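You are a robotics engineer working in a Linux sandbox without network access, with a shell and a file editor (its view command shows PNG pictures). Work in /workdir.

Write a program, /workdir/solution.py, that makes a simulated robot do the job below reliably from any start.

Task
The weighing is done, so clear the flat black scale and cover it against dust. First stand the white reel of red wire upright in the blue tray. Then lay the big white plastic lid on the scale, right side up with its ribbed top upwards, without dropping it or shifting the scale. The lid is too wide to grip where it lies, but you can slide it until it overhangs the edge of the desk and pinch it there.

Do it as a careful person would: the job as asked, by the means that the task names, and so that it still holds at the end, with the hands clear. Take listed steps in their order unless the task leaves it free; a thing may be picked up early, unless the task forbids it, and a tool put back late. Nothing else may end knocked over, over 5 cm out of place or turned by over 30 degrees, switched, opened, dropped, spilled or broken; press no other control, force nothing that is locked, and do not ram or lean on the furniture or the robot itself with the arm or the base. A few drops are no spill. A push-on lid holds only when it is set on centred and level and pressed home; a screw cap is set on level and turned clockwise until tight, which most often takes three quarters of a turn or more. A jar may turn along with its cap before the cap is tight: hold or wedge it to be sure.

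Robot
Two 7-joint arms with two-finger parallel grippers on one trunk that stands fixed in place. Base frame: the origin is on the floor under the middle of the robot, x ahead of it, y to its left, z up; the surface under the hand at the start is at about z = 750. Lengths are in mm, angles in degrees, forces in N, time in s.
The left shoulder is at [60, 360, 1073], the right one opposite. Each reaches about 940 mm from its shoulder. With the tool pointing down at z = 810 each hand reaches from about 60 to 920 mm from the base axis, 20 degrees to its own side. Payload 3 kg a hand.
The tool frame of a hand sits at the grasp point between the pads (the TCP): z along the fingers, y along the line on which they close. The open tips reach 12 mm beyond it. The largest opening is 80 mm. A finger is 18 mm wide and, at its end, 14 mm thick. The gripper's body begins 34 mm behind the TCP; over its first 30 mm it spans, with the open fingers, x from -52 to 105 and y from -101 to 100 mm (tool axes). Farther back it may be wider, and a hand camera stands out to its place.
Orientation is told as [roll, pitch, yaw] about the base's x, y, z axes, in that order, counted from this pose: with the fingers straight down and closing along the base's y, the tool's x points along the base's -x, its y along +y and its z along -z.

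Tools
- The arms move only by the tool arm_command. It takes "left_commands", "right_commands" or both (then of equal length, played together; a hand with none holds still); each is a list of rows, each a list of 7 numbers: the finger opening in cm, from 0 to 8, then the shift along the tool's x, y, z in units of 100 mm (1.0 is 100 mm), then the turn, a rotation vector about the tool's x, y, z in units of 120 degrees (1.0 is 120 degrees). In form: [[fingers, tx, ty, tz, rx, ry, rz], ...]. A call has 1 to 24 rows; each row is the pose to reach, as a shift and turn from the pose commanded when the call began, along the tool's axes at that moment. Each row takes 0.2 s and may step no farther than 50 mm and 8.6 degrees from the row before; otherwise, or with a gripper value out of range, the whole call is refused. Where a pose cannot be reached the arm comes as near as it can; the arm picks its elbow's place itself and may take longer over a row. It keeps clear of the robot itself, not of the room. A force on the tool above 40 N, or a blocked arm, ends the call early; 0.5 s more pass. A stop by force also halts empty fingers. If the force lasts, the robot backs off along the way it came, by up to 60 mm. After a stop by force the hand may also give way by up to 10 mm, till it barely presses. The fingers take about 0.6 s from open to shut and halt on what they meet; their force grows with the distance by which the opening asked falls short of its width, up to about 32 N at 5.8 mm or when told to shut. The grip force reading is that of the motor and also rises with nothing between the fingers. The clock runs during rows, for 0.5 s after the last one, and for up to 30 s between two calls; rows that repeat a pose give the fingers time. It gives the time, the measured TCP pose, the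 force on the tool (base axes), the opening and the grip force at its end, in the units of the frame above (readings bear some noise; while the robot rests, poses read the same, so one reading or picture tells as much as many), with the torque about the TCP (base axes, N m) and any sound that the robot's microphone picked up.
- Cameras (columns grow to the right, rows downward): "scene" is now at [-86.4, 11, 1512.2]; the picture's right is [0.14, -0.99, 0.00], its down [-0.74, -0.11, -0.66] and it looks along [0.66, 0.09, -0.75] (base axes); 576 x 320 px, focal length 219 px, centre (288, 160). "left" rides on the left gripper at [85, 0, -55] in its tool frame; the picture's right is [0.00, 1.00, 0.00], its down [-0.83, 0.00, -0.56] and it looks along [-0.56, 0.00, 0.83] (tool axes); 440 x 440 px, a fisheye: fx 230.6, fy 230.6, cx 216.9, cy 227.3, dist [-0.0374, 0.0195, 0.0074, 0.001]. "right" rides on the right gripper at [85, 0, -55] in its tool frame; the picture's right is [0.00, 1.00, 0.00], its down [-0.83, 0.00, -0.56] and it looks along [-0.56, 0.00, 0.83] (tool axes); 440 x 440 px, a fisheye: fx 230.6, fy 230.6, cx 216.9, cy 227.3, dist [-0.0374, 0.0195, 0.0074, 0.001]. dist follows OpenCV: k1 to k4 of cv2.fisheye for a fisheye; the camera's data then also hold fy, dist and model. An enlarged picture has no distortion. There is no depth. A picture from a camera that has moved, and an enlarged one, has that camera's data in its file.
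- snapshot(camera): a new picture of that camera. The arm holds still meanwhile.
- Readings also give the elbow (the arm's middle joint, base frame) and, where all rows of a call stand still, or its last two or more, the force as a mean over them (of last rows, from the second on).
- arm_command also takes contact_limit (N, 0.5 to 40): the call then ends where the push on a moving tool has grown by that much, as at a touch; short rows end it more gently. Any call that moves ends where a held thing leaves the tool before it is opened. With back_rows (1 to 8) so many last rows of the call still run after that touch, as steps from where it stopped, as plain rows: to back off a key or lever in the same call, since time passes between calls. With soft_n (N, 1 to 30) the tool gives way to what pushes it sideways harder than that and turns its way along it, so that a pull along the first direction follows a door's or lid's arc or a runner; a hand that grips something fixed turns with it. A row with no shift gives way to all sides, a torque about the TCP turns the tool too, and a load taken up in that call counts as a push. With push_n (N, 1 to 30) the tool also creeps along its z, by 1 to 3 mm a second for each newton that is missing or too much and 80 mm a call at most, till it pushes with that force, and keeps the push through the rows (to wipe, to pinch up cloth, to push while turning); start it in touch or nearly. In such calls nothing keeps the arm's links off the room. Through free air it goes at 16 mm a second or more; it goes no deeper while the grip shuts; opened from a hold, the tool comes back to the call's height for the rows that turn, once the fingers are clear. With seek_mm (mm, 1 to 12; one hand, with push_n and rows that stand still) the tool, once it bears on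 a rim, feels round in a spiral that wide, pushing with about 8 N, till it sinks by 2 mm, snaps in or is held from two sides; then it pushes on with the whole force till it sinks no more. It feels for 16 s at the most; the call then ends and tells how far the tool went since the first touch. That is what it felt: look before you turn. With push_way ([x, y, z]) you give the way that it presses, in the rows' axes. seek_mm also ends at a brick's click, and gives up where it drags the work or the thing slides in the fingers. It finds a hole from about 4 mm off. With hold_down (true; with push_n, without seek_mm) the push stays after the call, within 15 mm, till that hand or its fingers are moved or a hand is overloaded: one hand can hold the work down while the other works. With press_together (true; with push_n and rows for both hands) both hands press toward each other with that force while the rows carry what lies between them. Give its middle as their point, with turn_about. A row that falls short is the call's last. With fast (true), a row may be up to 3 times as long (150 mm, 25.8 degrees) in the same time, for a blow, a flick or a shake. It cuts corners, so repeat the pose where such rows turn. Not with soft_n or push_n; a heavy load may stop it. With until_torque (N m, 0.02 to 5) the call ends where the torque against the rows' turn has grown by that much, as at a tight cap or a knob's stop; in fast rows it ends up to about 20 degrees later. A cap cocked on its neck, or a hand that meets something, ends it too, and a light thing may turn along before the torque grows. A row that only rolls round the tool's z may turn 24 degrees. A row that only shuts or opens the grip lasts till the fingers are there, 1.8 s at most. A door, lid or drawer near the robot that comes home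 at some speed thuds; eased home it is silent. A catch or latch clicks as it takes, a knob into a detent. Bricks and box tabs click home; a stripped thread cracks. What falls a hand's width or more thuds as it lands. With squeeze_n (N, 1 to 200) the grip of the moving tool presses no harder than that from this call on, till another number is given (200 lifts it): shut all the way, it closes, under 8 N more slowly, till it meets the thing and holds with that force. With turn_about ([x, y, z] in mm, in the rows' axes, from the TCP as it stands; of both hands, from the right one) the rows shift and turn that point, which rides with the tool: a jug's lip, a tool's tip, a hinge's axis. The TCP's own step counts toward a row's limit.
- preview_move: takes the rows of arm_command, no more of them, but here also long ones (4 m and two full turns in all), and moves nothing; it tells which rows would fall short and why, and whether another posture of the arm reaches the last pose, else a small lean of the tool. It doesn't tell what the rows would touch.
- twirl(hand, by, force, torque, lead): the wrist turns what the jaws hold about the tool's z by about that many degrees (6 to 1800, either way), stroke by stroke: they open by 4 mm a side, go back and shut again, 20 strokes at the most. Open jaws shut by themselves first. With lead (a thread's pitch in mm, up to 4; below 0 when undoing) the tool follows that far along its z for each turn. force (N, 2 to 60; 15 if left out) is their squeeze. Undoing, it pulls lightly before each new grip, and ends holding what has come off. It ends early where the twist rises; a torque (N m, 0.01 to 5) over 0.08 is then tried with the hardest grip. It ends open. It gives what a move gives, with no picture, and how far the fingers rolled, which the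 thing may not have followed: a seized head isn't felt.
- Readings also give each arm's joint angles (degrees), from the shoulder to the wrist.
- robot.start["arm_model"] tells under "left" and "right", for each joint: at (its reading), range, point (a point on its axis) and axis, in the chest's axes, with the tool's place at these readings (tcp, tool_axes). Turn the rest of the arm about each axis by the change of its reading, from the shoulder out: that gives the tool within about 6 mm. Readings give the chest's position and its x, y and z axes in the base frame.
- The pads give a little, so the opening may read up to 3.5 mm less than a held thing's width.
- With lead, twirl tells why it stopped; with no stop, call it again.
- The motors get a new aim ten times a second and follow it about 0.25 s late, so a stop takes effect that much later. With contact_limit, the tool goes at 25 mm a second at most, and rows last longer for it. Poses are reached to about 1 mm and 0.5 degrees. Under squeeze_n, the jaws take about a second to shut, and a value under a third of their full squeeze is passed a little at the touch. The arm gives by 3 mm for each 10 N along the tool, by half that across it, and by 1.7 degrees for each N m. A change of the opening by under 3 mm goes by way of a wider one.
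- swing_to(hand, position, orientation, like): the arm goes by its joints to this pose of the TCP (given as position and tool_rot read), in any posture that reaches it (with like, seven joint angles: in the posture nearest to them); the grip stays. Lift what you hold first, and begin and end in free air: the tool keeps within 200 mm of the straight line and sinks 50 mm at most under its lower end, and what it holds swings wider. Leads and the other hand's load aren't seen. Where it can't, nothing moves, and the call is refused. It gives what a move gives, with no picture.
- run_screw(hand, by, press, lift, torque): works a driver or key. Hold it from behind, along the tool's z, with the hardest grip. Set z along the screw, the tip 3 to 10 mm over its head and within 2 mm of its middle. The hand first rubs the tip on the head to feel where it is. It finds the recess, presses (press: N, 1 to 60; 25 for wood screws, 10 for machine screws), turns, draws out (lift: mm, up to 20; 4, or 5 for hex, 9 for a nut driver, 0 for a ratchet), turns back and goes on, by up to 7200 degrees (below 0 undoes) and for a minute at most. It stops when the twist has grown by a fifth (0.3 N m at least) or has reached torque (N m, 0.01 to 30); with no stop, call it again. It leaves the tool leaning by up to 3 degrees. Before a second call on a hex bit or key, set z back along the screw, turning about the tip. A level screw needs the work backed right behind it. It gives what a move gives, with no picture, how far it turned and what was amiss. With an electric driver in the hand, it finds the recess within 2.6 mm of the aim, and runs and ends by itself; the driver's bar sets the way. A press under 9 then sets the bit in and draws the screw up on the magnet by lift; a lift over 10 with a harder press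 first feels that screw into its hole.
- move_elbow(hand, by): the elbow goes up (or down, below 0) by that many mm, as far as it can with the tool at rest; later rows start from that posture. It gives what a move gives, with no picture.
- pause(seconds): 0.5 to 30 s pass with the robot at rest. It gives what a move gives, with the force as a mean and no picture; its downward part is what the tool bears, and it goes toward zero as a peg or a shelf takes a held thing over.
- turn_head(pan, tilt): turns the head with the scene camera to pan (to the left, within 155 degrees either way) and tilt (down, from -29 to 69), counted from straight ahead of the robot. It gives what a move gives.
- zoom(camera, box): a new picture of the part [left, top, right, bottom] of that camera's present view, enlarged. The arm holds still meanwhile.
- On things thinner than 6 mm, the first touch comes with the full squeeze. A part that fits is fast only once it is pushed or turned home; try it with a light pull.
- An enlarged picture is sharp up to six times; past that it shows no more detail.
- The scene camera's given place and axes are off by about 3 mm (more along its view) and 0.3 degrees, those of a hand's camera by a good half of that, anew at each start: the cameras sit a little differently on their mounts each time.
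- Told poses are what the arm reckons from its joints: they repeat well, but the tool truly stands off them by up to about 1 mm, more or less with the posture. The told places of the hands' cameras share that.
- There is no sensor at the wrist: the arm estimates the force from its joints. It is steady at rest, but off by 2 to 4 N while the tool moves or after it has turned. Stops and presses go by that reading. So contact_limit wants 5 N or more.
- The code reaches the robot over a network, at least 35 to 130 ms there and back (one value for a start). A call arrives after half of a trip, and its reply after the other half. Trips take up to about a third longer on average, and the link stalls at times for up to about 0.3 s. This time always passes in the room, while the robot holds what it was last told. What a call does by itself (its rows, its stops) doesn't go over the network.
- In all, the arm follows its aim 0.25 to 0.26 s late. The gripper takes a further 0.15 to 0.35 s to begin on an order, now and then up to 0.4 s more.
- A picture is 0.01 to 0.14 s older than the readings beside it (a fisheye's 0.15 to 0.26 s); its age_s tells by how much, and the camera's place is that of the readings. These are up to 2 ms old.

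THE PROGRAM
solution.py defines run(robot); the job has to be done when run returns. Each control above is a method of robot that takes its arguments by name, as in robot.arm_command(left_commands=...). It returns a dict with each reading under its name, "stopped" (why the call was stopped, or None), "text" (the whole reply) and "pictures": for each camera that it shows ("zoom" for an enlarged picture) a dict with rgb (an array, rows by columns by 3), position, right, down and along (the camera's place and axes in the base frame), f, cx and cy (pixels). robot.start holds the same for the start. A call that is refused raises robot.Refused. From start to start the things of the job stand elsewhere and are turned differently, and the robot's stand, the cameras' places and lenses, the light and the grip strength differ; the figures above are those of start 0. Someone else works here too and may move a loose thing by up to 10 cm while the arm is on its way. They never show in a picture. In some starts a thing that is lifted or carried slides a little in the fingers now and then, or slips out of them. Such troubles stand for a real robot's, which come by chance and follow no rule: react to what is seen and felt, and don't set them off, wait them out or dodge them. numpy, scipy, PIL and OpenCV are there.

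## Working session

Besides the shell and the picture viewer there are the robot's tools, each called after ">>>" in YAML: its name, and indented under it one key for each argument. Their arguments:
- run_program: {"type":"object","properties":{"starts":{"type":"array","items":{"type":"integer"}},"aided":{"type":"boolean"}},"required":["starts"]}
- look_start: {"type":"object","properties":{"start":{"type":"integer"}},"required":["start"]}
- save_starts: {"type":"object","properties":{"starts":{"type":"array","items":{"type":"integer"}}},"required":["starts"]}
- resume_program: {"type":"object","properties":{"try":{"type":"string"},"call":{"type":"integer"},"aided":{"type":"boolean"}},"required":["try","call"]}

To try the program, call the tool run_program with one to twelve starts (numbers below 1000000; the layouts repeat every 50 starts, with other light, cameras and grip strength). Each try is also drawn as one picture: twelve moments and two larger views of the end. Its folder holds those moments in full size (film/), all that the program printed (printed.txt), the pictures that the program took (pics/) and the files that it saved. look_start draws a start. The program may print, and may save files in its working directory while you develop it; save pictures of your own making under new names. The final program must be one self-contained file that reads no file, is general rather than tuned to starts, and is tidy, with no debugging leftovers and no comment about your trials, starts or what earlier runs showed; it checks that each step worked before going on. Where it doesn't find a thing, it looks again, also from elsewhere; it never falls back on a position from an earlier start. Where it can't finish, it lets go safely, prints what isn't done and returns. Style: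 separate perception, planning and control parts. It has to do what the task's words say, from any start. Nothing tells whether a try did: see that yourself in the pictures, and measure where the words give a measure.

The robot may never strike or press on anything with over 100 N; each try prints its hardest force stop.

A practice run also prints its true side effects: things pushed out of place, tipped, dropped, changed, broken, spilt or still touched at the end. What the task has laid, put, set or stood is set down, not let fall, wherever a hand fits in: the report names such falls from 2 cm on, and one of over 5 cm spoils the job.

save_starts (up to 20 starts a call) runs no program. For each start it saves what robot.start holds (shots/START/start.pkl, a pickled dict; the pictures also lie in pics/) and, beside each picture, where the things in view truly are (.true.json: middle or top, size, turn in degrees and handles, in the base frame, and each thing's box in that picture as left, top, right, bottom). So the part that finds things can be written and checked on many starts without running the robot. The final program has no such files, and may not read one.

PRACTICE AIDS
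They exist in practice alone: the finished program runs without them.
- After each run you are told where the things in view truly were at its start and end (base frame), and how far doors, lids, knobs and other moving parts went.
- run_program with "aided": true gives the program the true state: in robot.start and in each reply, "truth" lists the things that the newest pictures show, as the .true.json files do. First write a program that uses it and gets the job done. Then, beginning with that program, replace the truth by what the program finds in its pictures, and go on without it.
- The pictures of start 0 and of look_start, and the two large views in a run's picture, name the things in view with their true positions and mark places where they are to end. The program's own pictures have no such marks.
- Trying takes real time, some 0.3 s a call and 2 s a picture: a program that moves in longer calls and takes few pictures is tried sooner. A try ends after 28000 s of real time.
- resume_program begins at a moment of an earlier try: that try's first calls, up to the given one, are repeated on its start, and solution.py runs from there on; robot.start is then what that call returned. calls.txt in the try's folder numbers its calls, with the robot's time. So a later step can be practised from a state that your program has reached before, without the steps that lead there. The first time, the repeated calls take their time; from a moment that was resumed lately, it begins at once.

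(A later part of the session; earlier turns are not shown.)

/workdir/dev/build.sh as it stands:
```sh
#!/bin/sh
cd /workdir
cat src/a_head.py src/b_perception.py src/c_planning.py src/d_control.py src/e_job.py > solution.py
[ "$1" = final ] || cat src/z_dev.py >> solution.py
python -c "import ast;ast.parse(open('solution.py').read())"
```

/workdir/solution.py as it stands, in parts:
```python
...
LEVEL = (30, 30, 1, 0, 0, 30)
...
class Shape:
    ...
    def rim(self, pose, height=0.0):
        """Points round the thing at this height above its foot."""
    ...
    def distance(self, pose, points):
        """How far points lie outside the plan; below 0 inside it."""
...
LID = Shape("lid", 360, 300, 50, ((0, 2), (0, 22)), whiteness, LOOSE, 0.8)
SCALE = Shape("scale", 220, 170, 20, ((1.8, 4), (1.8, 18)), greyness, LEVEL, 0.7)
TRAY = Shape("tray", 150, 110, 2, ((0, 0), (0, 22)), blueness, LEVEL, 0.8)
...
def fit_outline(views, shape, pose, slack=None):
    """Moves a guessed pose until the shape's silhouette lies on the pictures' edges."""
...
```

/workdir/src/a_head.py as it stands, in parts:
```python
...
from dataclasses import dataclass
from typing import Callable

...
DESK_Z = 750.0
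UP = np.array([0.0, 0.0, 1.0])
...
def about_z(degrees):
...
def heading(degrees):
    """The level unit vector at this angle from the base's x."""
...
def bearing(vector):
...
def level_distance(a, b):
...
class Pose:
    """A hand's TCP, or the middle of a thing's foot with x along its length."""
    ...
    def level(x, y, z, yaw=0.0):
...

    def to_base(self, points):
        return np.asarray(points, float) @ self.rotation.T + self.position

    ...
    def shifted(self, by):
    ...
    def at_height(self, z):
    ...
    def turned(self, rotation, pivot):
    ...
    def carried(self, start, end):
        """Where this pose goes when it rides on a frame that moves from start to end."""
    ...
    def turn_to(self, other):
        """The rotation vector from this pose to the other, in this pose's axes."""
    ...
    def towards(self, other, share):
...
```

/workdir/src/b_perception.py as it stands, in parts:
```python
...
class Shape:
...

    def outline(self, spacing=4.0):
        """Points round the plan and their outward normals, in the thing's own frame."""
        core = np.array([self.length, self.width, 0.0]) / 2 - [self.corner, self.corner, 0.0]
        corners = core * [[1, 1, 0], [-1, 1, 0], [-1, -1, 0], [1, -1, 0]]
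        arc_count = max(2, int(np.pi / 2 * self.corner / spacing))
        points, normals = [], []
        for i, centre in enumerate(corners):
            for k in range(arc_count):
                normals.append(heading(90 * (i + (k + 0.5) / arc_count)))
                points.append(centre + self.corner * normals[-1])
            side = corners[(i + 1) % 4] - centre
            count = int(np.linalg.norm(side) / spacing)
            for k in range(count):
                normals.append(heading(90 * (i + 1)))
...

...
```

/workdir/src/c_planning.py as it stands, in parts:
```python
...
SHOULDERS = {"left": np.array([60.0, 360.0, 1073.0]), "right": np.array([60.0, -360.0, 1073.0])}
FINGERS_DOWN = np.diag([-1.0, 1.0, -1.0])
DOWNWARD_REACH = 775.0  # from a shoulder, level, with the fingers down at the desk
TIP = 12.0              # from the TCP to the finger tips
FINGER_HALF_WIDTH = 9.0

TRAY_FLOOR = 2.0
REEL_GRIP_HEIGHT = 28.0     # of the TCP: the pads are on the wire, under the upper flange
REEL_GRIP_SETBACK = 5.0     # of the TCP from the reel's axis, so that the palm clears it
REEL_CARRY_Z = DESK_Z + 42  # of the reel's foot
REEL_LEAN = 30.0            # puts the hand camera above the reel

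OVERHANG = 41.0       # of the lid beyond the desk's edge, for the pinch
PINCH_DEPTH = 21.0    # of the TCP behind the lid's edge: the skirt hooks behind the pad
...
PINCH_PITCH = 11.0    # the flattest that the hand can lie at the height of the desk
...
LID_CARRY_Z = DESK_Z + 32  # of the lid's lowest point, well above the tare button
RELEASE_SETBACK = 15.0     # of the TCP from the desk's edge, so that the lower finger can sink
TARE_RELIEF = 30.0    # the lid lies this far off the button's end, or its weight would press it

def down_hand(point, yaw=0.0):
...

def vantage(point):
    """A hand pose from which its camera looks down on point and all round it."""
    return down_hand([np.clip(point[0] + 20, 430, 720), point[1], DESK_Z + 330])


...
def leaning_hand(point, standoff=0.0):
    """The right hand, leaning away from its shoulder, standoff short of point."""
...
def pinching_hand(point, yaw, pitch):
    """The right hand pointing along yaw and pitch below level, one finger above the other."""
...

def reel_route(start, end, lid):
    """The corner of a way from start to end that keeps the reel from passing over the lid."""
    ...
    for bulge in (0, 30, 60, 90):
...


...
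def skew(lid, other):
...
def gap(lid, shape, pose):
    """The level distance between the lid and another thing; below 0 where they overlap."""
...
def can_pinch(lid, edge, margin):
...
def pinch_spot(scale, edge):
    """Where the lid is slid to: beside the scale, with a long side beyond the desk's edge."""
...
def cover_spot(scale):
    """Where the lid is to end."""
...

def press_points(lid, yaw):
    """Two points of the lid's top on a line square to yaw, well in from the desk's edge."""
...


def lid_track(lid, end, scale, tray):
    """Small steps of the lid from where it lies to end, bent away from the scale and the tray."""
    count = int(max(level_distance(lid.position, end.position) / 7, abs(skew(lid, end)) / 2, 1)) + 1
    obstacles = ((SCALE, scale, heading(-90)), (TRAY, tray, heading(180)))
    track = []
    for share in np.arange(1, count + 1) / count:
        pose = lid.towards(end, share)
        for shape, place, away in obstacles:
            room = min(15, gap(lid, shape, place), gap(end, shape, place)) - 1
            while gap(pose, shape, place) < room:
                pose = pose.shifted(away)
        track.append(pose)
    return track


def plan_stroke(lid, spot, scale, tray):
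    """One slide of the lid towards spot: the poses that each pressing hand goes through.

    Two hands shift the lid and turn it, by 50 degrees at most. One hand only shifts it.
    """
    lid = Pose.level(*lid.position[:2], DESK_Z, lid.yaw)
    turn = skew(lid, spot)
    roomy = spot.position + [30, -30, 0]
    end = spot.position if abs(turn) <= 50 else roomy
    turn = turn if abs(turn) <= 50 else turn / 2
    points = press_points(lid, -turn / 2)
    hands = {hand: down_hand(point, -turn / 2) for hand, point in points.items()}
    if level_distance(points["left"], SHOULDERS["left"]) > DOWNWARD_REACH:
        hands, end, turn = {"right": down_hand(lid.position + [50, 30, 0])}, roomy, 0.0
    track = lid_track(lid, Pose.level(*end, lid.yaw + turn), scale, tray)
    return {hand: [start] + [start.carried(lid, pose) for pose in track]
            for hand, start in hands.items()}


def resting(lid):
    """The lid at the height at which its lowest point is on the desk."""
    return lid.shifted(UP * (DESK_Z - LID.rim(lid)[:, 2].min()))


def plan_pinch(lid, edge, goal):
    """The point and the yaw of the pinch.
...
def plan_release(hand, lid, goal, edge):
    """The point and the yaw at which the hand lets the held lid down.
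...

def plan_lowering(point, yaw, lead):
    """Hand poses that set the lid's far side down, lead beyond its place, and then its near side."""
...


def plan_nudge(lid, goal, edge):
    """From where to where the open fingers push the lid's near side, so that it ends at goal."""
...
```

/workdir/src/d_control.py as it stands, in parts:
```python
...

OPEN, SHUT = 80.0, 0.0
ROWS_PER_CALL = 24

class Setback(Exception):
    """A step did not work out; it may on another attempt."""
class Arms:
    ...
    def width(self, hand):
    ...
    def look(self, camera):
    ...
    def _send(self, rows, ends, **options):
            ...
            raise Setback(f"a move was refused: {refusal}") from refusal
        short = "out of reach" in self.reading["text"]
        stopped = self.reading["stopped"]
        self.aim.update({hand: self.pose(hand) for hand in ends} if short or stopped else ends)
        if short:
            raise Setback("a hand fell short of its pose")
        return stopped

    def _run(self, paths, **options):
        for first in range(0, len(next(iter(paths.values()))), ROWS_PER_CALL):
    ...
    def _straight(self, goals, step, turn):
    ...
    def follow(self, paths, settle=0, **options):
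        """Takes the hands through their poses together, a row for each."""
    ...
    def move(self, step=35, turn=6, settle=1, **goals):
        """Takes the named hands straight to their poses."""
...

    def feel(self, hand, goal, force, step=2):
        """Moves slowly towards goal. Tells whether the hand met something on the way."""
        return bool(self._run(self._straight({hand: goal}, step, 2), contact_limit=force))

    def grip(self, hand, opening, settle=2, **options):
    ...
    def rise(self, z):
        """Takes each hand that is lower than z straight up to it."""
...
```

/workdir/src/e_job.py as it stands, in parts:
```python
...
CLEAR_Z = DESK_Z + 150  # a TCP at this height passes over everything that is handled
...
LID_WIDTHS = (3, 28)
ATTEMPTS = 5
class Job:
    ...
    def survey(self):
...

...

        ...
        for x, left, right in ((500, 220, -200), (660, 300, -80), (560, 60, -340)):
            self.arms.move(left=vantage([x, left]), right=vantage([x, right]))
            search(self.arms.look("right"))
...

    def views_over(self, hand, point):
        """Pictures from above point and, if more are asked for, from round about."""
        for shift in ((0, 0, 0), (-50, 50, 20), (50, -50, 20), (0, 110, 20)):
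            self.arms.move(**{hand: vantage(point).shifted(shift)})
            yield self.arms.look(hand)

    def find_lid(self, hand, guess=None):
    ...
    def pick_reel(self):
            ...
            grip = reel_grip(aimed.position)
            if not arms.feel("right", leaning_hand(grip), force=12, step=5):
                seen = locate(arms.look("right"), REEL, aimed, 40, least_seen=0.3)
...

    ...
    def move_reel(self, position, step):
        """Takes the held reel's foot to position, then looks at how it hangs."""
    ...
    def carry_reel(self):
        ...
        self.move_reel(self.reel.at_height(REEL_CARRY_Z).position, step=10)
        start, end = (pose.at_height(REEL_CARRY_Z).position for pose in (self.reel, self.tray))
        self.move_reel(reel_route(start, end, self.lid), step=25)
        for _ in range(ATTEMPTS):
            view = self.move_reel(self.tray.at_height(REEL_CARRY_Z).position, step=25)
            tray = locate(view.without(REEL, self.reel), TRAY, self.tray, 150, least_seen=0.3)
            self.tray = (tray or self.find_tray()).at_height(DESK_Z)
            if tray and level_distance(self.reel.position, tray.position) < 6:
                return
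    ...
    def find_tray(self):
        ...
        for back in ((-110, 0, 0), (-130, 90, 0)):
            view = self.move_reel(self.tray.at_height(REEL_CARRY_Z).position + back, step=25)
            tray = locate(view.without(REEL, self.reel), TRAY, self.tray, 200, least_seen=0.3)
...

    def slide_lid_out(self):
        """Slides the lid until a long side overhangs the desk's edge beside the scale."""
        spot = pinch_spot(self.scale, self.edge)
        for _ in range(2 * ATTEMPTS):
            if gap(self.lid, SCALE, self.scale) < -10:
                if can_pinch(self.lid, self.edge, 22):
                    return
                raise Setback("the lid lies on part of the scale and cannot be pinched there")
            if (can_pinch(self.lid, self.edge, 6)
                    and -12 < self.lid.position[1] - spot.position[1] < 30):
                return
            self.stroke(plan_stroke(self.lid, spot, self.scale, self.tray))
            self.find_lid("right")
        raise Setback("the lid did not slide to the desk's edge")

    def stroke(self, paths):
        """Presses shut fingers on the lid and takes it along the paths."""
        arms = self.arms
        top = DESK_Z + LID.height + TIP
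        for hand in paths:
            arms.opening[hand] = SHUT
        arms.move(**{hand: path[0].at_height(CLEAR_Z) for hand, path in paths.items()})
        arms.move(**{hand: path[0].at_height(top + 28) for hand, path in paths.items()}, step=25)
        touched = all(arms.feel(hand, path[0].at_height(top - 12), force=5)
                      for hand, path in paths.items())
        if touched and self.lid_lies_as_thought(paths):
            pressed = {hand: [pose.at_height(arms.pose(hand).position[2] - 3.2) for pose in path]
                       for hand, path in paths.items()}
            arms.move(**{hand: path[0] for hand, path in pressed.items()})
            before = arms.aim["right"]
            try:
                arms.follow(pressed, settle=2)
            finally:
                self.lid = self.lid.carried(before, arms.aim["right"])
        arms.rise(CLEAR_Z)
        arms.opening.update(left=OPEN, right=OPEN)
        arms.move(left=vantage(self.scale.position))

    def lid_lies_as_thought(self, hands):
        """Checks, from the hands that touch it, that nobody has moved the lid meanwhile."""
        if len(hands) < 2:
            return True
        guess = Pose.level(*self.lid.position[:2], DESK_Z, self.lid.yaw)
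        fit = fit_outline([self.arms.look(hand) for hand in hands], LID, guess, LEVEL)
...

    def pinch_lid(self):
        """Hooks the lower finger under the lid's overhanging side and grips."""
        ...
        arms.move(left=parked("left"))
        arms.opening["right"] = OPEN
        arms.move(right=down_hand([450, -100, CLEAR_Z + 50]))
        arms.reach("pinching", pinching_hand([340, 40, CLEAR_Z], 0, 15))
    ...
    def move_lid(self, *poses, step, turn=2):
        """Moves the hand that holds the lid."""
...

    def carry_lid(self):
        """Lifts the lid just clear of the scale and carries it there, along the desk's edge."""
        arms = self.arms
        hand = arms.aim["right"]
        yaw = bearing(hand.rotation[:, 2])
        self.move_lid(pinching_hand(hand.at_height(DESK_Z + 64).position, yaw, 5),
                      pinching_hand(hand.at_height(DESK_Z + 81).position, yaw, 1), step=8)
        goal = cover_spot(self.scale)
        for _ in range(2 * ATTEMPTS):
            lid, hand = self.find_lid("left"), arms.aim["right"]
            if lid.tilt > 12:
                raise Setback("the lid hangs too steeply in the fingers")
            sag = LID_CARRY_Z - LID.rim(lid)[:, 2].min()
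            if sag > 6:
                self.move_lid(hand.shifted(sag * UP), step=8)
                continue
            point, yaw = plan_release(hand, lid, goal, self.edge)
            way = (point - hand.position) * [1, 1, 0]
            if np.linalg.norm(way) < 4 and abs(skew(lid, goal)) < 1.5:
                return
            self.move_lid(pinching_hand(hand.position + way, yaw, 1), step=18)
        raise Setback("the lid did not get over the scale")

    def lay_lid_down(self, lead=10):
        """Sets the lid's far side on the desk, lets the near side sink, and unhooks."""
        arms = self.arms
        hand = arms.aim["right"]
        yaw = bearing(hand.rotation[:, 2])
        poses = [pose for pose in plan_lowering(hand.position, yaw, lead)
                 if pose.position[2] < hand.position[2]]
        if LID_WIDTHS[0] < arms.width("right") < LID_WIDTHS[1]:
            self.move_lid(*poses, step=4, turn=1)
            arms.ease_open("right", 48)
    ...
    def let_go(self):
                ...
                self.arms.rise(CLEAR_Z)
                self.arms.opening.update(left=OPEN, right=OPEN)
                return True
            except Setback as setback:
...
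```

```bash
cd /workdir/runs; tail -42 022_start22/log.txt | cut -c1-215; grep -A2 "pinch_lid" 022_start22/log.txt | grep "feel\|grip" | cut -c1-200
```

```text
51 snapshot left look<views_over<find_lid
     lid ([513.3, -147.0, 750.8], 90.4, 'tilt 0.4 seen 1.00 sup 0.98 spr 0.37') ('TRUE', [511.0, -146.0, 762.0], 90.0, 0, [750.0, 773.0])
52 t94 move<pinch_lid<cover_scale r [365.1, -147.5, 841.8] w80.0 g0 F[0.2, -3.4, 2.4] q[53, 2, -7, 164, -126, 46, -102]  
53 t98 feel<pinch_lid<cover_scale r [365.4, -148.0, 771.8] w80.0 g0 F[0.8, -0.1, 0.2] q[58, 20, -9, 158, -131, 51, -89]  
54 t100 move<pinch_lid<cover_scale r [385.0, -148.1, 772.1] w80.0 g0 F[-0.4, -1.1, 0.5] q[65, 34, -6, 155, -121, 80, -80]  
55 t106 grip<pinch_lid<cover_scale r [385.1, -147.9, 771.6] w12.2 g9 F[-0.6, -0.9, 0.8] q[66, 34, -6, 155, -121, 81, -80]  
56 t107 grip<pinch_lid<cover_scale r [385.4, -147.9, 771.8] w11.6 g22 F[-0.3, -1.5, 0.9] q[66, 35, -6, 154, -121, 81, -80]  
57 t109 move<move_lid<carry_lid r [384.6, -148.3, 813.5] w7.5 g23 F[0.0, -1.7, -0.6] q[67, 29, -6, 158, -119, 85, -81]  
58 t110 move<move_lid<carry_lid r [384.3, -148.3, 830.3] w7.5 g22 F[1.0, -1.8, -1.6] q[69, 28, -6, 159, -116, 89, -81]  
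59 t111 move<views_over<find_lid l [533.5, -147.2, 1079.9] w80.0 g0 F[-0.6, 1.4, -0.1] q[27, 28, 25, 80, -12, 74, 53]  
60 snapshot left look<views_over<find_lid
     lid ([513.4, -147.1, 805.5], 90.5, 'tilt 3.1 seen 1.00 sup 0.98 spr 0.36') ('TRUE', [512.0, -146.0, 816.0], 90.0, 3, [796.0, 836.0])
61 t115 move<move_lid<carry_lid r [386.5, 139.2, 831.4] w7.5 g23 F[0.5, -2.4, -1.6] q[74, 42, 1, 117, -104, 84, -109]  
62 t118 move<views_over<find_lid l [535.0, 140.1, 1080.5] w80.0 g0 F[0.2, 1.2, -0.4] q[7, -4, 17, 122, 1, 62, 23]  
63 snapshot left look<views_over<find_lid
     lid ([515.7, 141.7, 805.8], 90.3, 'tilt 3.0 seen 1.00 sup 0.98 spr 0.35') ('TRUE', [514.0, 142.0, 817.0], 90.0, 3, [797.0, 836.0])
64 t120 move<move_lid<lay_lid_down r [397.0, 139.6, 814.9] w7.5 g23 F[-0.4, -1.8, -0.7] q[72, 43, 1, 115, -104, 81, -109]  
65 t121 move<move_lid<lay_lid_down r [394.0, 139.9, 800.9] w7.8 g23 F[1.5, -2.0, 1.7] q[72, 45, 1, 115, -104, 80, -109]  
66 t123 move<move_lid<lay_lid_down r [390.1, 139.6, 787.7] w8.7 g23 F[1.1, -1.4, 4.0] q[71, 46, 2, 114, -103, 79, -109]  
67 t124 move<move_lid<lay_lid_down r [386.4, 139.9, 781.4] w9.9 g24 F[1.8, -1.2, 3.3] q[71, 46, 2, 114, -103, 77, -109]  
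68 t130 ease_open<lay_lid_down<cover_scale r [386.5, 139.6, 781.7] w49.9 g0 F[0.8, -2.3, 0.8] q[71, 46, 2, 114, -103, 77, -109]  
69 t131 grip<lay_lid_down<cover_scale r [386.5, 139.6, 781.7] w79.8 g0 F[0.7, -2.2, 0.9] q[71, 46, 2, 114, -103, 77, -109]  
70 t132 move<views_over<find_lid l [536.2, 141.4, 1080.4] w80.0 g0 F[0.5, 1.7, -0.7] q[7, -4, 17, 122, 1, 62, 23]  
71 snapshot left look<views_over<find_lid
     lid ([511.9, 140.7, 753.5], 90.1, 'tilt 0.6 seen 1.00 sup 0.98 spr 0.37') ('TRUE', [510.0, 141.0, 764.0], 90.0, 1, [751.0, 778.0])
72 t134 move<lay_lid_down<cover_scale r [364.3, 140.2, 774.1] w79.8 g0 F[-0.1, -0.6, -0.5] q[60, 38, 8, 118, -96, 53, -119]  
73 t136 move<lay_lid_down<cover_scale r [364.3, 139.6, 860.3] w79.8 g0 F[-0.1, 0.2, 1.0] q[59, 25, 9, 123, -90, 53, -128]  
74 t139 move<point_right_hand_down<centre_lid l [449.9, 539.8, 1100.2] w80.0 g0 F[0.2, 1.3, 0.4] q[-10, -22, -12, 137, -5, 64, -20]  
75 t141 move<point_right_hand_down<centre_lid r [350.1, 59.7, 899.6] w79.8 g0 F[0.0, -0.7, -0.5] q[61, 13, 9, 140, -96, 61, -119]  
76 t146 reach<point_right_hand_down<centre_lid r [400.0, 100.1, 950.1] w79.8 g0 F[0.8, 2.5, -1.7] q[51, 12, 1, 121, 0, 46, 53]  
77 t148 move<views_over<find_lid r [531.7, 140.4, 1080.0] w79.8 g0 F[0.5, 3.6, -1.2] q[49, 25, -3, 82, 1, 72, 45]  
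78 snapshot right look<views_over<find_lid
     lid ([510.1, 140.7, 754.4], 90.1, 'tilt 0.7 seen 1.00 sup 1.00 spr 0.36') ('TRUE', [510.0, 141.0, 764.0], 90.0, 1, [751.0, 778.0])
79 t150 move<centre_lid<cover_scale r [334.7, 139.9, 899.8] w79.8 g0 F[0.8, 2.8, -1.2] q[59, 17, 2, 122, 0, 39, 61]  
80 t152 move<centre_lid<cover_scale r [335.0, 140.1, 802.9] w79.8 g0 F[0.8, 4.2, -2.1] q[59, 29, 1, 122, -1, 28, 62]  
81 t154 feel<centre_lid<cover_scale r [335.4, 140.3, 767.8] w79.8 g0 F[-0.4, -2.6, -0.1] q[59, 34, 1, 120, -2, 25, 62]  
82 t158 feel<centre_lid<cover_scale r [399.3, 139.0, 767.8] w79.8 g0 F[-0.3, 0.3, 0.5] q[54, 37, 1, 113, -1, 28, 56]  heard: click
83 t159 move<centre_lid<cover_scale r [383.8, 139.1, 768.1] w79.8 g0 F[1.2, 0.6, 0.7] q[55, 36, 1, 115, -1, 27, 58]  
84 t161 move<rise<centre_lid r [383.2, 138.9, 900.4] w79.8 g0 F[0.3, 0.8, 0.7] q[54, 20, 2, 117, -1, 41, 57]  
85 t163 move<views_over<find_lid r [579.7, 139.4, 1079.9] w79.8 g0 F[-0.3, 1.3, 0.2] q[44, 32, 0, 70, 0, 76, 43]  
86 snapshot right look<views_over<find_lid
     lid ([558.5, 137.8, 754.8], 89.9, 'tilt 0.7 seen 1.00 sup 1.00 spr 0.36') ('TRUE', [558.0, 140.0, 764.0], 90.0, 1, [751.0, 778.0])
53 t98 feel<pinch_lid<cover_scale r [365.4, -148.0, 771.8] w80.0 g0 F[0.8, -0.1, 0.2] q[58, 20, -9, 158, -131, 51, -89]  
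55 t106 grip<pinch_lid<cover_scale r [385.1, -147.9, 771.6] w12.2 g9 F[-0.6, -0.9, 0.8] q[66, 34, -6, 155, -121, 81, -80]  
56 t107 grip<pinch_lid<cover_scale r [385.4, -147.9, 771.8] w11.6 g22 F[-0.3, -1.5, 0.9] q[66, 35, -6, 154, -121, 81, -80]  
```

```bash
cd /workdir; python - <<'E'
p='src/c_planning.py'; s=open(p).read()
a=s.index('def press_points'); b=s.index('def resting(')
s=s[:a]+'''def lid_track(lid, end, scale, tray):
    """Small steps of the lid from where it lies to end, bent away from the scale and the tray."""
    turn = np.linalg.norm(lid.turn_to(end))
    count = int(max(level_distance(lid.position, end.position) / 7, turn / 2)) + 1
    track = [lid]
    for share in np.arange(1, count + 1) / count:
        pose = lid.towards(end, share)
        for shape, place, away in ((SCALE, scale, heading(-90)), (TRAY, tray, heading(180))):
            room = min(15, gap(lid, shape, place), gap(end, shape, place)) - 1
            while gap(pose, shape, place) < room:
                pose = pose.shifted(away)
        track.append(pose)
    return track


def astride(lid, corner, play):
    """An open hand with a finger on each side of a corner of the lid, play short of touching."""
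    out = lid.rotation @ corner / np.sqrt(2)
    centre = lid.to_base(corner * [LID.length / 2 - LID.corner, LID.width / 2 - LID.corner, 0])
    touching = LID.corner * np.sqrt(2) - OPEN / 2 + FINGER_HALF_WIDTH
    return down_hand(centre + (touching + play) * out + HOLD_HEIGHT * UP, bearing(out))


def can_hold(lid, corners, play, scale, tray):
    """Whether the hands reach these corners, with their fingers clear of the scale and the tray."""
    hands = {hand: astride(lid, corner, play) for hand, corner in corners.items()}
    fingers = np.vstack([pose.to_base([[0, side * (OPEN / 2 + 7), 0] for side in (-1, 1)])
                         for pose in hands.values()])
    return (all(NEAREST_REACH < level_distance(pose.position, SHOULDERS[hand]) < DOWNWARD_REACH
                for hand, pose in hands.items())
            and hands["left"].position[1] > hands["right"].position[1] + 130
            and min(SCALE.distance(scale, fingers).min(), TRAY.distance(tray, fingers).min()) > 16)


def hand_paths(track, corners):
    """For each hand: where it lands, the poses in which it takes the lid along, where it leaves."""
    paths = {}
    for hand, corner in corners.items():
        path = [astride(track[0], corner, LANDING_PLAY),
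                *(astride(lid, corner, HOLD_PLAY) for lid in track),
                astride(track[-1], corner, LANDING_PLAY)]
        middle = path[len(path) // 2]
        if middle.rotation[:, 0] @ (middle.position - SHOULDERS[hand]) > 0:
            path = [pose.turned(about_z(180), pose.position) for pose in path]
        paths[hand] = path
    return paths


def plan_shove(lid, spot, scale, tray):
    """The paths of two hands that hold the lid by opposite corners and slide it towards spot.

    Gives None where no such slide would bring it much nearer.
    """
    def way_left(pose):
        return level_distance(pose.position, spot.position) + 3.5 * abs(skew(pose, spot))

    turn = skew(lid, spot)
    turns = (turn, turn - 180 * np.sign(turn)) if abs(turn) > 60 else (turn,)
    best, least = None, max(way_left(lid) - 40, way_left(lid) / 2)
    for turn, end in product(turns, (spot.position, spot.position + ELBOW_ROOM)):
        whole = lid_track(lid, Pose.level(*end, lid.yaw + turn), scale, tray)
        for signs in product((1, -1), (1, -1), (0,)):
            corners = {"left": np.array(signs), "right": -np.array(signs)}
            track = list(takewhile(
                lambda pose: can_hold(pose, corners, HOLD_PLAY, scale, tray), whole))
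            while track and not can_hold(track[-1], corners, LANDING_PLAY, scale, tray):
                track.pop()
            if (track and way_left(track[-1]) < least
                    and can_hold(lid, corners, LANDING_PLAY, scale, tray)):
                best, least = hand_paths(track, corners), way_left(track[-1])
    return best


def plan_drag(lid, spot, scale, tray):
    """The path of the right hand, pressed on the lid, that takes it to where there is room."""
    hand = down_hand(lid.position + [40, 30, 0])
    track = lid_track(lid, Pose(spot.position + ELBOW_ROOM, lid.rotation), scale, tray)
    return [hand.carried(lid, pose) for pose in track]


'''+s[b:]
s=s.replace('''DOWNWARD_REACH = 775.0  # from a shoulder, level, with the fingers down at the desk
TIP = 12.0              # from the TCP to the finger tips
''','''DOWNWARD_REACH = 765.0  # from a shoulder, level, with the fingers down at the desk
NEAREST_REACH = 330.0
VANTAGE_REACH = 730.0
LEANING_REACH = 895.0
OPEN, SHUT = 80.0, 0.0
TIP = 12.0              # from the TCP to the finger tips
''')
s=s.replace('''REEL_GRIP_HEIGHT = 28.0 ''','''REEL_GRIP_HEIGHT = 29.0 ''').replace("REEL_GRIP_SETBACK = 5.0","REEL_GRIP_SETBACK = 6.0").replace("REEL_LEAN = 30.0            # puts the hand camera above the reel","REEL_LEAN = 35.0            # puts the hand camera straight above the reel")
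s=s.replace('''OVERHANG = 41.0 ''','''HOLD_HEIGHT = 20.0    # of the TCP above the desk, with the fingers beside the lid
HOLD_PLAY = 3.0       # between the fingers and a corner of the lid while they slide it
LANDING_PLAY = 16.0
ELBOW_ROOM = np.array([30.0, -45.0, 0.0])  # from the pinch's spot to where the lid can turn

OVERHANG = 41.0 ''')
s=s.replace("TARE_RELIEF = 30.0","TARE_RELIEF = 36.0")
s=s.replace('''def vantage(point):
    """A hand pose from which its camera looks down on point and all round it."""
    return down_hand([np.clip(point[0] + 20, 430, 720), point[1], DESK_Z + 330])
''','''def within(reach, hand, point):
    """The point, drawn in level towards the hand's shoulder until it is within reach of it."""
    excess = max(level_distance(point, SHOULDERS[hand]) - reach, 0)
    return point - excess * heading(bearing(point - SHOULDERS[hand]))


def vantage(hand, point):
    """A pose from which the hand's camera looks down on point and all round it."""
    above = np.array([max(point[0] + 20, 430), point[1], DESK_Z + 330])
    return down_hand(within(VANTAGE_REACH, hand, above))
''')
s=s.replace('''def reel_route(''','''def reel_spot(tray):
    """Where the reel is to hang before it is set down: over the tray's middle, or as near."""
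    middle = tray.at_height(REEL_CARRY_Z).position
    return middle + np.clip(within(LEANING_REACH, "right", middle) - middle, -14, 14)


def reel_route(''')
# carry pitch from height
a=s.index('def plan_lowering'); b=s.index('def plan_nudge')
s=s[:a]+'''def carrying_hand(point, yaw):
    """The hand that holds the lid at point, as flat as the arm can lay it at that height."""
    pitch = np.interp(point[2] - DESK_Z, (30, 37, 50, 65, 81), (PINCH_PITCH, 9, 7, 4, 1))
    return pinching_hand(point, yaw, pitch)


def plan_lowering(point, yaw, lead):
    """Hand poses that set the lid's far side down, lead beyond its place, then its near side."""
    return [carrying_hand([point[0] + share * lead, point[1], DESK_Z + height], yaw)
            for share, height in ((1.0, 65), (0.7, 50), (0.3, 37), (0.0, 30))
            if DESK_Z + height < point[2]]


'''+s[b:]
open(p,'w').write(s)

p='src/a_head.py'; s=open(p).read()
s=s.replace("from typing import Callable","from itertools import product, takewhile\nfrom typing import Callable")
s=s.replace('''    def to_base(self, points):''','''    def flat(self):
        """The same place and yaw, lying level on the desk."""
        return Pose.level(*self.position[:2], DESK_Z, self.yaw)

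    def to_base(self, points):''')
open(p,'w').write(s)

p='src/d_control.py'; s=open(p).read()
s=s.replace("OPEN, SHUT = 80.0, 0.0\n","")
s=s.replace('''        short = "out of reach" in self.reading["text"]
        stopped = self.reading["stopped"]
        self.aim.update({hand: self.pose(hand) for hand in ends} if short or stopped else ends)
        if short:
            raise Setback("a hand fell short of its pose")
        return stopped
''','''        short = "out of reach" in self.reading["text"]
        stopped = self.reading["stopped"]
        self.aim.update({hand: self.pose(hand) for hand in ends} if short or stopped else ends)
        miss = max(np.linalg.norm(self.aim[hand].position - ends[hand].position) for hand in ends)
        if short and not stopped and miss > 4:
            raise Setback("a hand fell short of its pose")
        return stopped
''')
s=s.replace('''    def feel(self, hand, goal, force, step=2):
        """Moves slowly towards goal. Tells whether the hand met something on the way."""
        return bool(self._run(self._straight({hand: goal}, step, 2), contact_limit=force))
''','''    def feel(self, force, step=2, **goals):
        """Moves the named hands slowly. Tells whether one met something on the way."""
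        return bool(self._run(self._straight(goals, step, 2), contact_limit=force))
''')
open(p,'w').write(s)

p='src/e_job.py'; s=open(p).read()
import re
s=s.replace('arms.feel("right", leaning_hand(grip), force=12, step=5)','arms.feel(right=leaning_hand(grip), force=12, step=5)')
s=re.sub(r'arms\.feel\("right", (\w+), ',r'arms.feel(right=\1, ',s)
s=s.replace('self.arms.move(left=vantage([x, left]), right=vantage([x, right]))','self.arms.move(left=vantage("left", [x, left]), right=vantage("right", [x, right]))')
s=s.replace('''        for shift in ((0, 0, 0), (-50, 50, 20), (50, -50, 20), (0, 110, 20)):
            self.arms.move(**{hand: vantage(point).shifted(shift)})''','''        for shift in ((0, 0, 0), (-60, 50, 0), (60, -50, 0), (-60, -90, 0)):
            self.arms.move(**{hand: vantage(hand, point + shift)})''')
s=s.replace('''        start, end = (pose.at_height(REEL_CARRY_Z).position for pose in (self.reel, self.tray))
        self.move_reel(reel_route(start, end, self.lid), step=25)
        for _ in range(ATTEMPTS):
            view = self.move_reel(self.tray.at_height(REEL_CARRY_Z).position, step=25)
''','''        start = self.reel.at_height(REEL_CARRY_Z).position
        self.move_reel(reel_route(start, reel_spot(self.tray), self.lid), step=25)
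        for _ in range(ATTEMPTS):
            view = self.move_reel(reel_spot(self.tray), step=25)
''')
s=s.replace("if tray and level_distance(self.reel.position, tray.position) < 6:","if tray and level_distance(self.reel.position, reel_spot(tray)) < 6:")
s=s.replace("self.move_reel(self.tray.at_height(REEL_CARRY_Z).position + back, step=25)","self.move_reel(reel_spot(self.tray) + back, step=25)")
a=s.index('    def slide_lid_out'); b=s.index('    def pinch_lid')
s=s[:a]+'''    def slide_lid_out(self):
        """Slides the lid until a long side overhangs the desk's edge beside the scale."""
        spot = pinch_spot(self.scale, self.edge)
        for _ in range(2 * ATTEMPTS):
            lid = self.lid.flat()
            if gap(lid, SCALE, self.scale) < -10:
                if can_pinch(lid, self.edge, 22):
                    return
                raise Setback("the lid lies on part of the scale and cannot be pinched there")
            if can_pinch(lid, self.edge, 7) and -14 < lid.position[1] - spot.position[1] < 30:
                return
            paths = self.lid.tilt < 2.5 and plan_shove(lid, spot, self.scale, self.tray)
            if paths:
                self.shove_lid(paths)
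            else:
                self.drag_lid(plan_drag(lid, spot, self.scale, self.tray))
            self.arms.rise(CLEAR_Z)
            self.arms.move(left=vantage("left", self.scale.position))
            self.find_lid("right")
        raise Setback("the lid did not slide to the desk's edge")

    def shove_lid(self, paths):
        """Sets the open hands astride two corners of the lid and slides it along between them."""
        arms = self.arms
        landings = {hand: path[0] for hand, path in paths.items()}
        arms.move(**{hand: pose.at_height(CLEAR_Z) for hand, pose in landings.items()})
        arms.move(**{hand: pose.shifted(35 * UP) for hand, pose in landings.items()}, step=25)
        if (not self.lid_is_unmoved(7) or arms.feel(**landings, force=8, step=5)
                or not self.lid_is_unmoved(7)):
            return
        arms.move(**{hand: path[1] for hand, path in paths.items()}, step=4, settle=0)
        self.slide_lid({hand: path[2:-1] for hand, path in paths.items()})
        arms.move(**{hand: path[-1] for hand, path in paths.items()}, step=5, settle=0)

    def drag_lid(self, path):
        """Presses the right hand's finger tips on the lid and draws it along."""
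        arms = self.arms
        top = DESK_Z + LID.height + TIP
        arms.move(right=path[0].at_height(CLEAR_Z), left=vantage("left", self.scale.position))
        arms.move(right=path[0].at_height(top + 28), step=25)
        if arms.feel(right=path[0].at_height(top - 12), force=5) and self.lid_is_unmoved(25):
            pressed = [pose.at_height(arms.pose("right").position[2] - 3.2) for pose in path]
            arms.move(right=pressed[0])
            self.slide_lid({"right": pressed})

    def slide_lid(self, paths):
        before = self.arms.aim["right"]
        try:
            self.arms.follow(paths, settle=2)
        finally:
            self.lid = self.lid.carried(before, self.arms.aim["right"])

    def lid_is_unmoved(self, tolerance):
        """Checks, with both hands' cameras, that nobody has moved the lid meanwhile."""
        fit = fit_outline([self.arms.look(hand) for hand in SHOULDERS], LID, self.lid.flat(), LEVEL)
        return fit.support > 0.5 and level_distance(fit.pose.position, self.lid.position) < tolerance

'''+s[b:]
a=s.index('    def carry_lid'); b=s.index('        if LID_WIDTHS[0] < arms.width("right") < LID_WIDTHS[1]:')
s=s[:a]+'''    def carry_lid(self):
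        """Lifts the lid just clear of the scale and carries it there, along the desk's edge."""
        arms = self.arms
        hand = arms.aim["right"]
        yaw = bearing(hand.rotation[:, 2])
        self.move_lid(*(carrying_hand(hand.at_height(DESK_Z + height).position, yaw)
                        for height in (50, 76)), step=8)
        goal = cover_spot(self.scale)
        for _ in range(2 * ATTEMPTS):
            lid, hand = self.find_lid("left"), arms.aim["right"]
            if lid.tilt > 12:
                raise Setback("the lid hangs too steeply in the fingers")
            sag = LID_CARRY_Z - LID.rim(lid)[:, 2].min()
            point, yaw = plan_release(hand, lid, goal, self.edge)
            way = (point - hand.position) * [1, 1, 0]
            if np.linalg.norm(way) < 4 and abs(skew(lid, goal)) < 1.5:
                return
            if abs(sag) > 5:
                # Raising the hand also flattens it, which lifts the far side as much again.
                self.move_lid(carrying_hand(hand.position + 0.6 * sag * UP,
                                            bearing(hand.rotation[:, 2])), step=8)
            else:
                self.move_lid(carrying_hand(hand.position + way, yaw), step=18)
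        raise Setback("the lid did not get over the scale")

    def lay_lid_down(self, lead=10):
        """Sets the lid's far side on the desk, lets the near side sink, and unhooks."""
        arms = self.arms
        hand = arms.aim["right"]
        yaw = bearing(hand.rotation[:, 2])
'''+s[b:]
s=s.replace("self.move_lid(*poses, step=4, turn=1)","self.move_lid(*plan_lowering(hand.position, yaw, lead), step=4, turn=1)")
s=s.replace('Pose.level(*self.lid.position[:2], DESK_Z, self.lid.yaw)','self.lid.flat()')
s=s.replace('''        arms.opening["right"] = OPEN
        arms.move(right=down_hand([450''','''        arms.move(right=down_hand([450''')
s=s.replace('''                self.arms.opening.update(left=OPEN, right=OPEN)
''','')
open(p,'w').write(s)
E
dev/build.sh final; cp solution.py dev/lib.py; cat > dev/t7.py <<'E'
import sys,time; sys.path.insert(0,'/workdir/dev')
from lib import *
rng=np.random.default_rng(int(sys.argv[1]) if len(sys.argv)>1 else 0)
from collections import Counter
C=Counter(); t0=time.time(); n=0
for k in range(150):
    xs,ys=rng.choice([510,560,610]),rng.choice([170,220,270])
    scale=Pose.level(xs,ys,750,90); edge=Pose.level(xs-160,ys,750,0); tray=Pose.level(xs+280,ys-270,750,90)
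    lid=Pose.level(xs+rng.uniform(-55,60),ys+rng.uniform(-480,-290),750,rng.choice([0,90,90])+rng.uniform(-28,28))
    if gap(lid,SCALE,scale)<8 or gap(lid,TRAY,tray)<5: continue
    spot=pinch_spot(scale,edge); seq=''; l0=lid
    for i in range(8):
        if can_pinch(lid,edge,7) and -14<lid.position[1]-spot.position[1]<30: break
        P=plan_shove(lid,spot,scale,tray); n+=1
        if P: lid=lid.carried(P['right'][1],P['right'][-2]); seq+='S'
        else: p=plan_drag(lid,spot,scale,tray); lid=lid.carried(p[0],p[-1]); seq+='D'
        lid=Pose.level(*(lid.position+rng.normal(0,1.5,3))[:2],750,lid.yaw+rng.normal(0,.7))
    C[seq]+=1
    if len(seq)>3: print(xs,ys,(l0.position-scale.position).round(),round(l0.yaw),seq,(lid.position-spot.position).round(),round(lid.yaw))
print(C,(time.time()-t0)/n)
E
python dev/t7.py
```

```text
610 270 [  -7. -297.    0.] -2 SDSS [-0.  2.  0.] -90
Counter({'S': 77, 'SS': 40, 'DSS': 4, 'DS': 3, 'SDSS': 1}) 0.953383135396009
```

```bash
cd /workdir; python - <<'E'
p='src/a_head.py'; s=open(p).read()
s=s.replace("from itertools","from functools import cache\nfrom itertools"); open(p,'w').write(s)
p='src/b_perception.py'; s=open(p).read()
s=s.replace("    def outline(self","    @cache\n    def outline(self"); open(p,'w').write(s)
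E
dev/build.sh
```

```text
(no output)
```

>>> run_program:
  starts: [8,29,22,10]
  aided: true

```text
start 8: the program ran to its end; ended at 188 s after 103 calls; force stops 0; side effects: none; picture: runs/027_start8/film.png
truly, at the start (base frame, mm): red wire reel middle [510.0, 152.0, 791.0], turned -90.0 degrees; blue board tray top [790.0, -100.0, 752.0], turned -90.0 degrees; box lid middle [477.0, -207.0, 762.0], turned 179.0 degrees; parts scale middle [510.0, 170.0, 759.0], turned 180.0 degrees; parts scale tare button middle [455.0, 256.0, 769.0], slid to -0.0 (shut 0.0, open 2.0); pliers middle [643.0, 418.0, 758.0], turned -84.0 degrees; bench supply voltage knob middle [846.0, 196.0, 812.0], turned to 0.0 degrees (shut 0.0, open 270.0); bench supply current limit knob middle [846.0, 245.0, 812.0], turned to 135.0 degrees (shut 0.0, open 270.0); blue board tray middle [790.0, -100.0, 761.0], turned -90.0 degrees; cross screwdriver middle [795.0, 380.0, 765.0], turned -86.0 degrees; kit tester function knob middle [871.0, 329.0, 808.0], turned to 0.0 degrees (shut 0.0, open 270.0); black supply lead middle [837.0, 122.0, 752.0]
truly, at the end (base frame, mm): red wire reel middle [794.0, -101.0, 775.0], turned -119.0 degrees; blue board tray top [790.0, -100.0, 752.0], turned -90.0 degrees; box lid middle [507.0, 133.0, 764.0], turned 90.0 degrees; pliers middle [643.0, 418.0, 758.0], turned -84.0 degrees; bench supply voltage knob middle [846.0, 196.0, 812.0], turned to 0.0 degrees (shut 0.0, open 270.0); bench supply current limit knob middle [846.0, 245.0, 812.0], turned to 135.0 degrees (shut 0.0, open 270.0); practice board middle [710.0, 560.0, 753.0], turned -82.0 degrees; black supply lead middle [837.0, 122.0, 752.0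]
truly, parts that move: parts scale tare button slides from 0 (shut) to 2 (open) mm: -0 at the start, -0 to 0.2 on the way, 0.2 at the end; bench supply voltage knob turns from 0 (shut) to 270 (open) degrees: 0 at the start, 0 to 0 on the way, 0 at the end; bench supply current limit knob turns from 0 (shut) to 270 (open) degrees: 135 at the start, 135 to 135 on the way, 135 at the end; kit tester function knob turns from 0 (shut) to 270 (open) degrees: 0 at the start, 0 to 0 on the way, 0 at the end; bench supply power button slides from 0 (shut) to 2 (open) mm: -0 at the start, -0 to -0 on the way, -0 at the end
Done: the reel stands in the tray and the lid covers the scale.

start 29: the program ran to its end; ended at 197 s after 110 calls; force stops 0; side effects: none; picture: runs/027_start29/film.png
truly, at the start (base frame, mm): red wire reel middle [610.0, 252.0, 791.0], turned -90.0 degrees; blue board tray top [890.0, 0.0, 752.0], turned -90.0 degrees; box lid middle [615.0, -101.0, 762.0], turned -3.0 degrees; parts scale middle [610.0, 270.0, 759.0], turned 180.0 degrees; parts scale tare button middle [555.0, 356.0, 769.0], slid to -0.0 (shut 0.0, open 2.0); pliers middle [743.0, 518.0, 758.0], turned -84.0 degrees
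truly, at the end (base frame, mm): red wire reel middle [883.0, -6.0, 775.0], turned -115.0 degrees; blue board tray top [890.0, 0.0, 752.0], turned -90.0 degrees; box lid middle [603.0, 232.0, 764.0], turned -90.0 degrees; pliers middle [743.0, 518.0, 758.0], turned -84.0 degrees
truly, parts that move: parts scale tare button slides from 0 (shut) to 2 (open) mm: -0 at the start, -0 to 0.3 on the way, 0.3 at the end; bench supply voltage knob turns from 0 (shut) to 270 (open) degrees: 0 at the start, 0 to 0 on the way, 0 at the end; bench supply current limit knob turns from 0 (shut) to 270 (open) degrees: 135 at the start, 135 to 135 on the way, 135 at the end; kit tester function knob turns from 0 (shut) to 270 (open) degrees: 0 at the start, 0 to 0 on the way, 0 at the end; bench supply power button slides from 0 (shut) to 2 (open) mm: -0 at the start, -0 to -0 on the way, -0 at the end
! 106 feel<centre_lid<cover_scale  heard: click
Done: the reel stands in the tray and the lid covers the scale.

start 22: the program ran to its end; ended at 181 s after 106 calls; force stops 1, the hardest at 40 N; side effects: none; picture: runs/027_start22/film.png
truly, at the start (base frame, mm): red wire reel middle [560.0, 152.0, 791.0], turned -90.0 degrees; blue board tray top [840.0, -100.0, 752.0], turned -90.0 degrees; box lid middle [508.0, -289.0, 761.0], turned 89.0 degrees; parts scale middle [560.0, 170.0, 759.0], turned 180.0 degrees; parts scale tare button middle [505.0, 256.0, 769.0], slid to -0.0 (shut 0.0, open 2.0); pliers middle [693.0, 418.0, 758.0], turned -84.0 degrees; bench supply current limit knob middle [896.0, 245.0, 812.0], turned to 135.0 degrees (shut 0.0, open 270.0); bench supply voltage knob middle [896.0, 196.0, 812.0], turned to 0.0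 degrees (shut 0.0, open 270.0); blue board tray middle [840.0, -100.0, 761.0], turned -90.0 degrees; cross screwdriver middle [845.0, 380.0, 765.0], turned -86.0 degrees; kit tester function knob middle [921.0, 329.0, 808.0], turned to 0.0 degrees (shut 0.0, open 270.0); black supply lead middle [887.0, 122.0, 752.0]; red supply lead middle [894.0, 116.0, 752.0]
truly, at the end (base frame, mm): red wire reel middle [842.0, -104.0, 775.0], turned -118.0 degrees; blue board tray top [840.0, -100.0, 752.0], turned -90.0 degrees; box lid middle [558.0, 133.0, 764.0], turned 90.0 degrees; bench supply voltage knob middle [896.0, 196.0, 812.0], turned to 0.0 degrees (shut 0.0, open 270.0); bench supply current limit knob middle [896.0, 245.0, 812.0], turned to 135.0 degrees (shut 0.0, open 270.0); pliers middle [693.0, 418.0, 758.0], turned -84.0 degrees; black supply lead middle [887.0, 122.0, 752.0]
truly, parts that move: parts scale tare button slides from 0 (shut) to 2 (open) mm: -0 at the start, -0 to 0.3 on the way, 0.3 at the end; bench supply current limit knob turns from 0 (shut) to 270 (open) degrees: 135 at the start, 135 to 135 on the way, 135 at the end; bench supply voltage knob turns from 0 (shut) to 270 (open) degrees: 0 at the start, 0 to 0 on the way, 0 at the end; kit tester function knob turns from 0 (shut) to 270 (open) degrees: 0 at the start, 0 to 0 on the way, 0 at the end; bench supply power button slides from 0 (shut) to 2 (open) mm: -0 at the start, -0 to -0 on the way, -0 at the end; pulse rate knob turns from 0 (shut) to 270 (open) degrees: 0 at the start, 0 to 0 on the way, 0 at the end
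! 40 slide_lid<drag_lid<slide_lid_out stopped in row 5 (right hand): the force on the tool passed its limit at 40 N (the readings are from after the 
Setback: stopped in row 5 (right hand): the force on the tool passed its limit at 40 N (the readings are from after the stop); the commanded pose is now the measured one.
! 102 feel<centre_lid<cover_scale  heard: click
Done: the reel stands in the tray and the lid covers the scale.

start 10: the program ran to its end; ended at 207 s after 133 calls; force stops 0; side effects: none; picture: runs/027_start10/film.png
truly, at the start (base frame, mm): red wire reel middle [560.0, 202.0, 791.0], turned -90.0 degrees; blue board tray top [840.0, -50.0, 752.0], turned -90.0 degrees; box lid middle [559.0, -188.0, 762.0], turned -114.0 degrees; parts scale middle [560.0, 220.0, 759.0], turned 180.0 degrees; parts scale tare button middle [505.0, 306.0, 769.0], slid to -0.0 (shut 0.0, open 2.0); blue board tray middle [840.0, -50.0, 761.0], turned -90.0 degrees; pliers middle [693.0, 468.0, 758.0], turned -84.0 degrees
truly, at the end (base frame, mm): red wire reel middle [842.0, -48.0, 775.0], turned -116.0 degrees; blue board tray top [840.0, -50.0, 752.0], turned -90.0 degrees; box lid middle [555.0, 182.0, 764.0], turned -90.0 degrees; pliers middle [693.0, 468.0, 758.0], turned -84.0 degrees; bench supply voltage knob middle [896.0, 246.0, 812.0], turned to 0.0 degrees (shut 0.0, open 270.0); bench supply current limit knob middle [896.0, 295.0, 812.0], turned to 135.0 degrees (shut 0.0, open 270.0)
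truly, parts that move: parts scale tare button slides from 0 (shut) to 2 (open) mm: -0 at the start, -0 to 0.3 on the way, 0.3 at the end; bench supply voltage knob turns from 0 (shut) to 270 (open) degrees: 0 at the start, 0 to 0 on the way, 0 at the end; bench supply current limit knob turns from 0 (shut) to 270 (open) degrees: 135 at the start, 135 to 135 on the way, 135 at the end; bench supply power button slides from 0 (shut) to 2 (open) mm: -0 at the start, -0 to -0 on the way, -0 at the end; kit tester function knob turns from 0 (shut) to 270 (open) degrees: 0 at the start, 0 to 0 on the way, 0 at the end
! 115 ease_open<lay_lid_down<cover_scale  right hand out of reach, approached as far as the arm can: row 1 (row 1: the arm can't take that pose from this posture; short by 0.0 mm and 4.0 degrees)
Done: the reel stands in the tray and the lid covers the scale.
```

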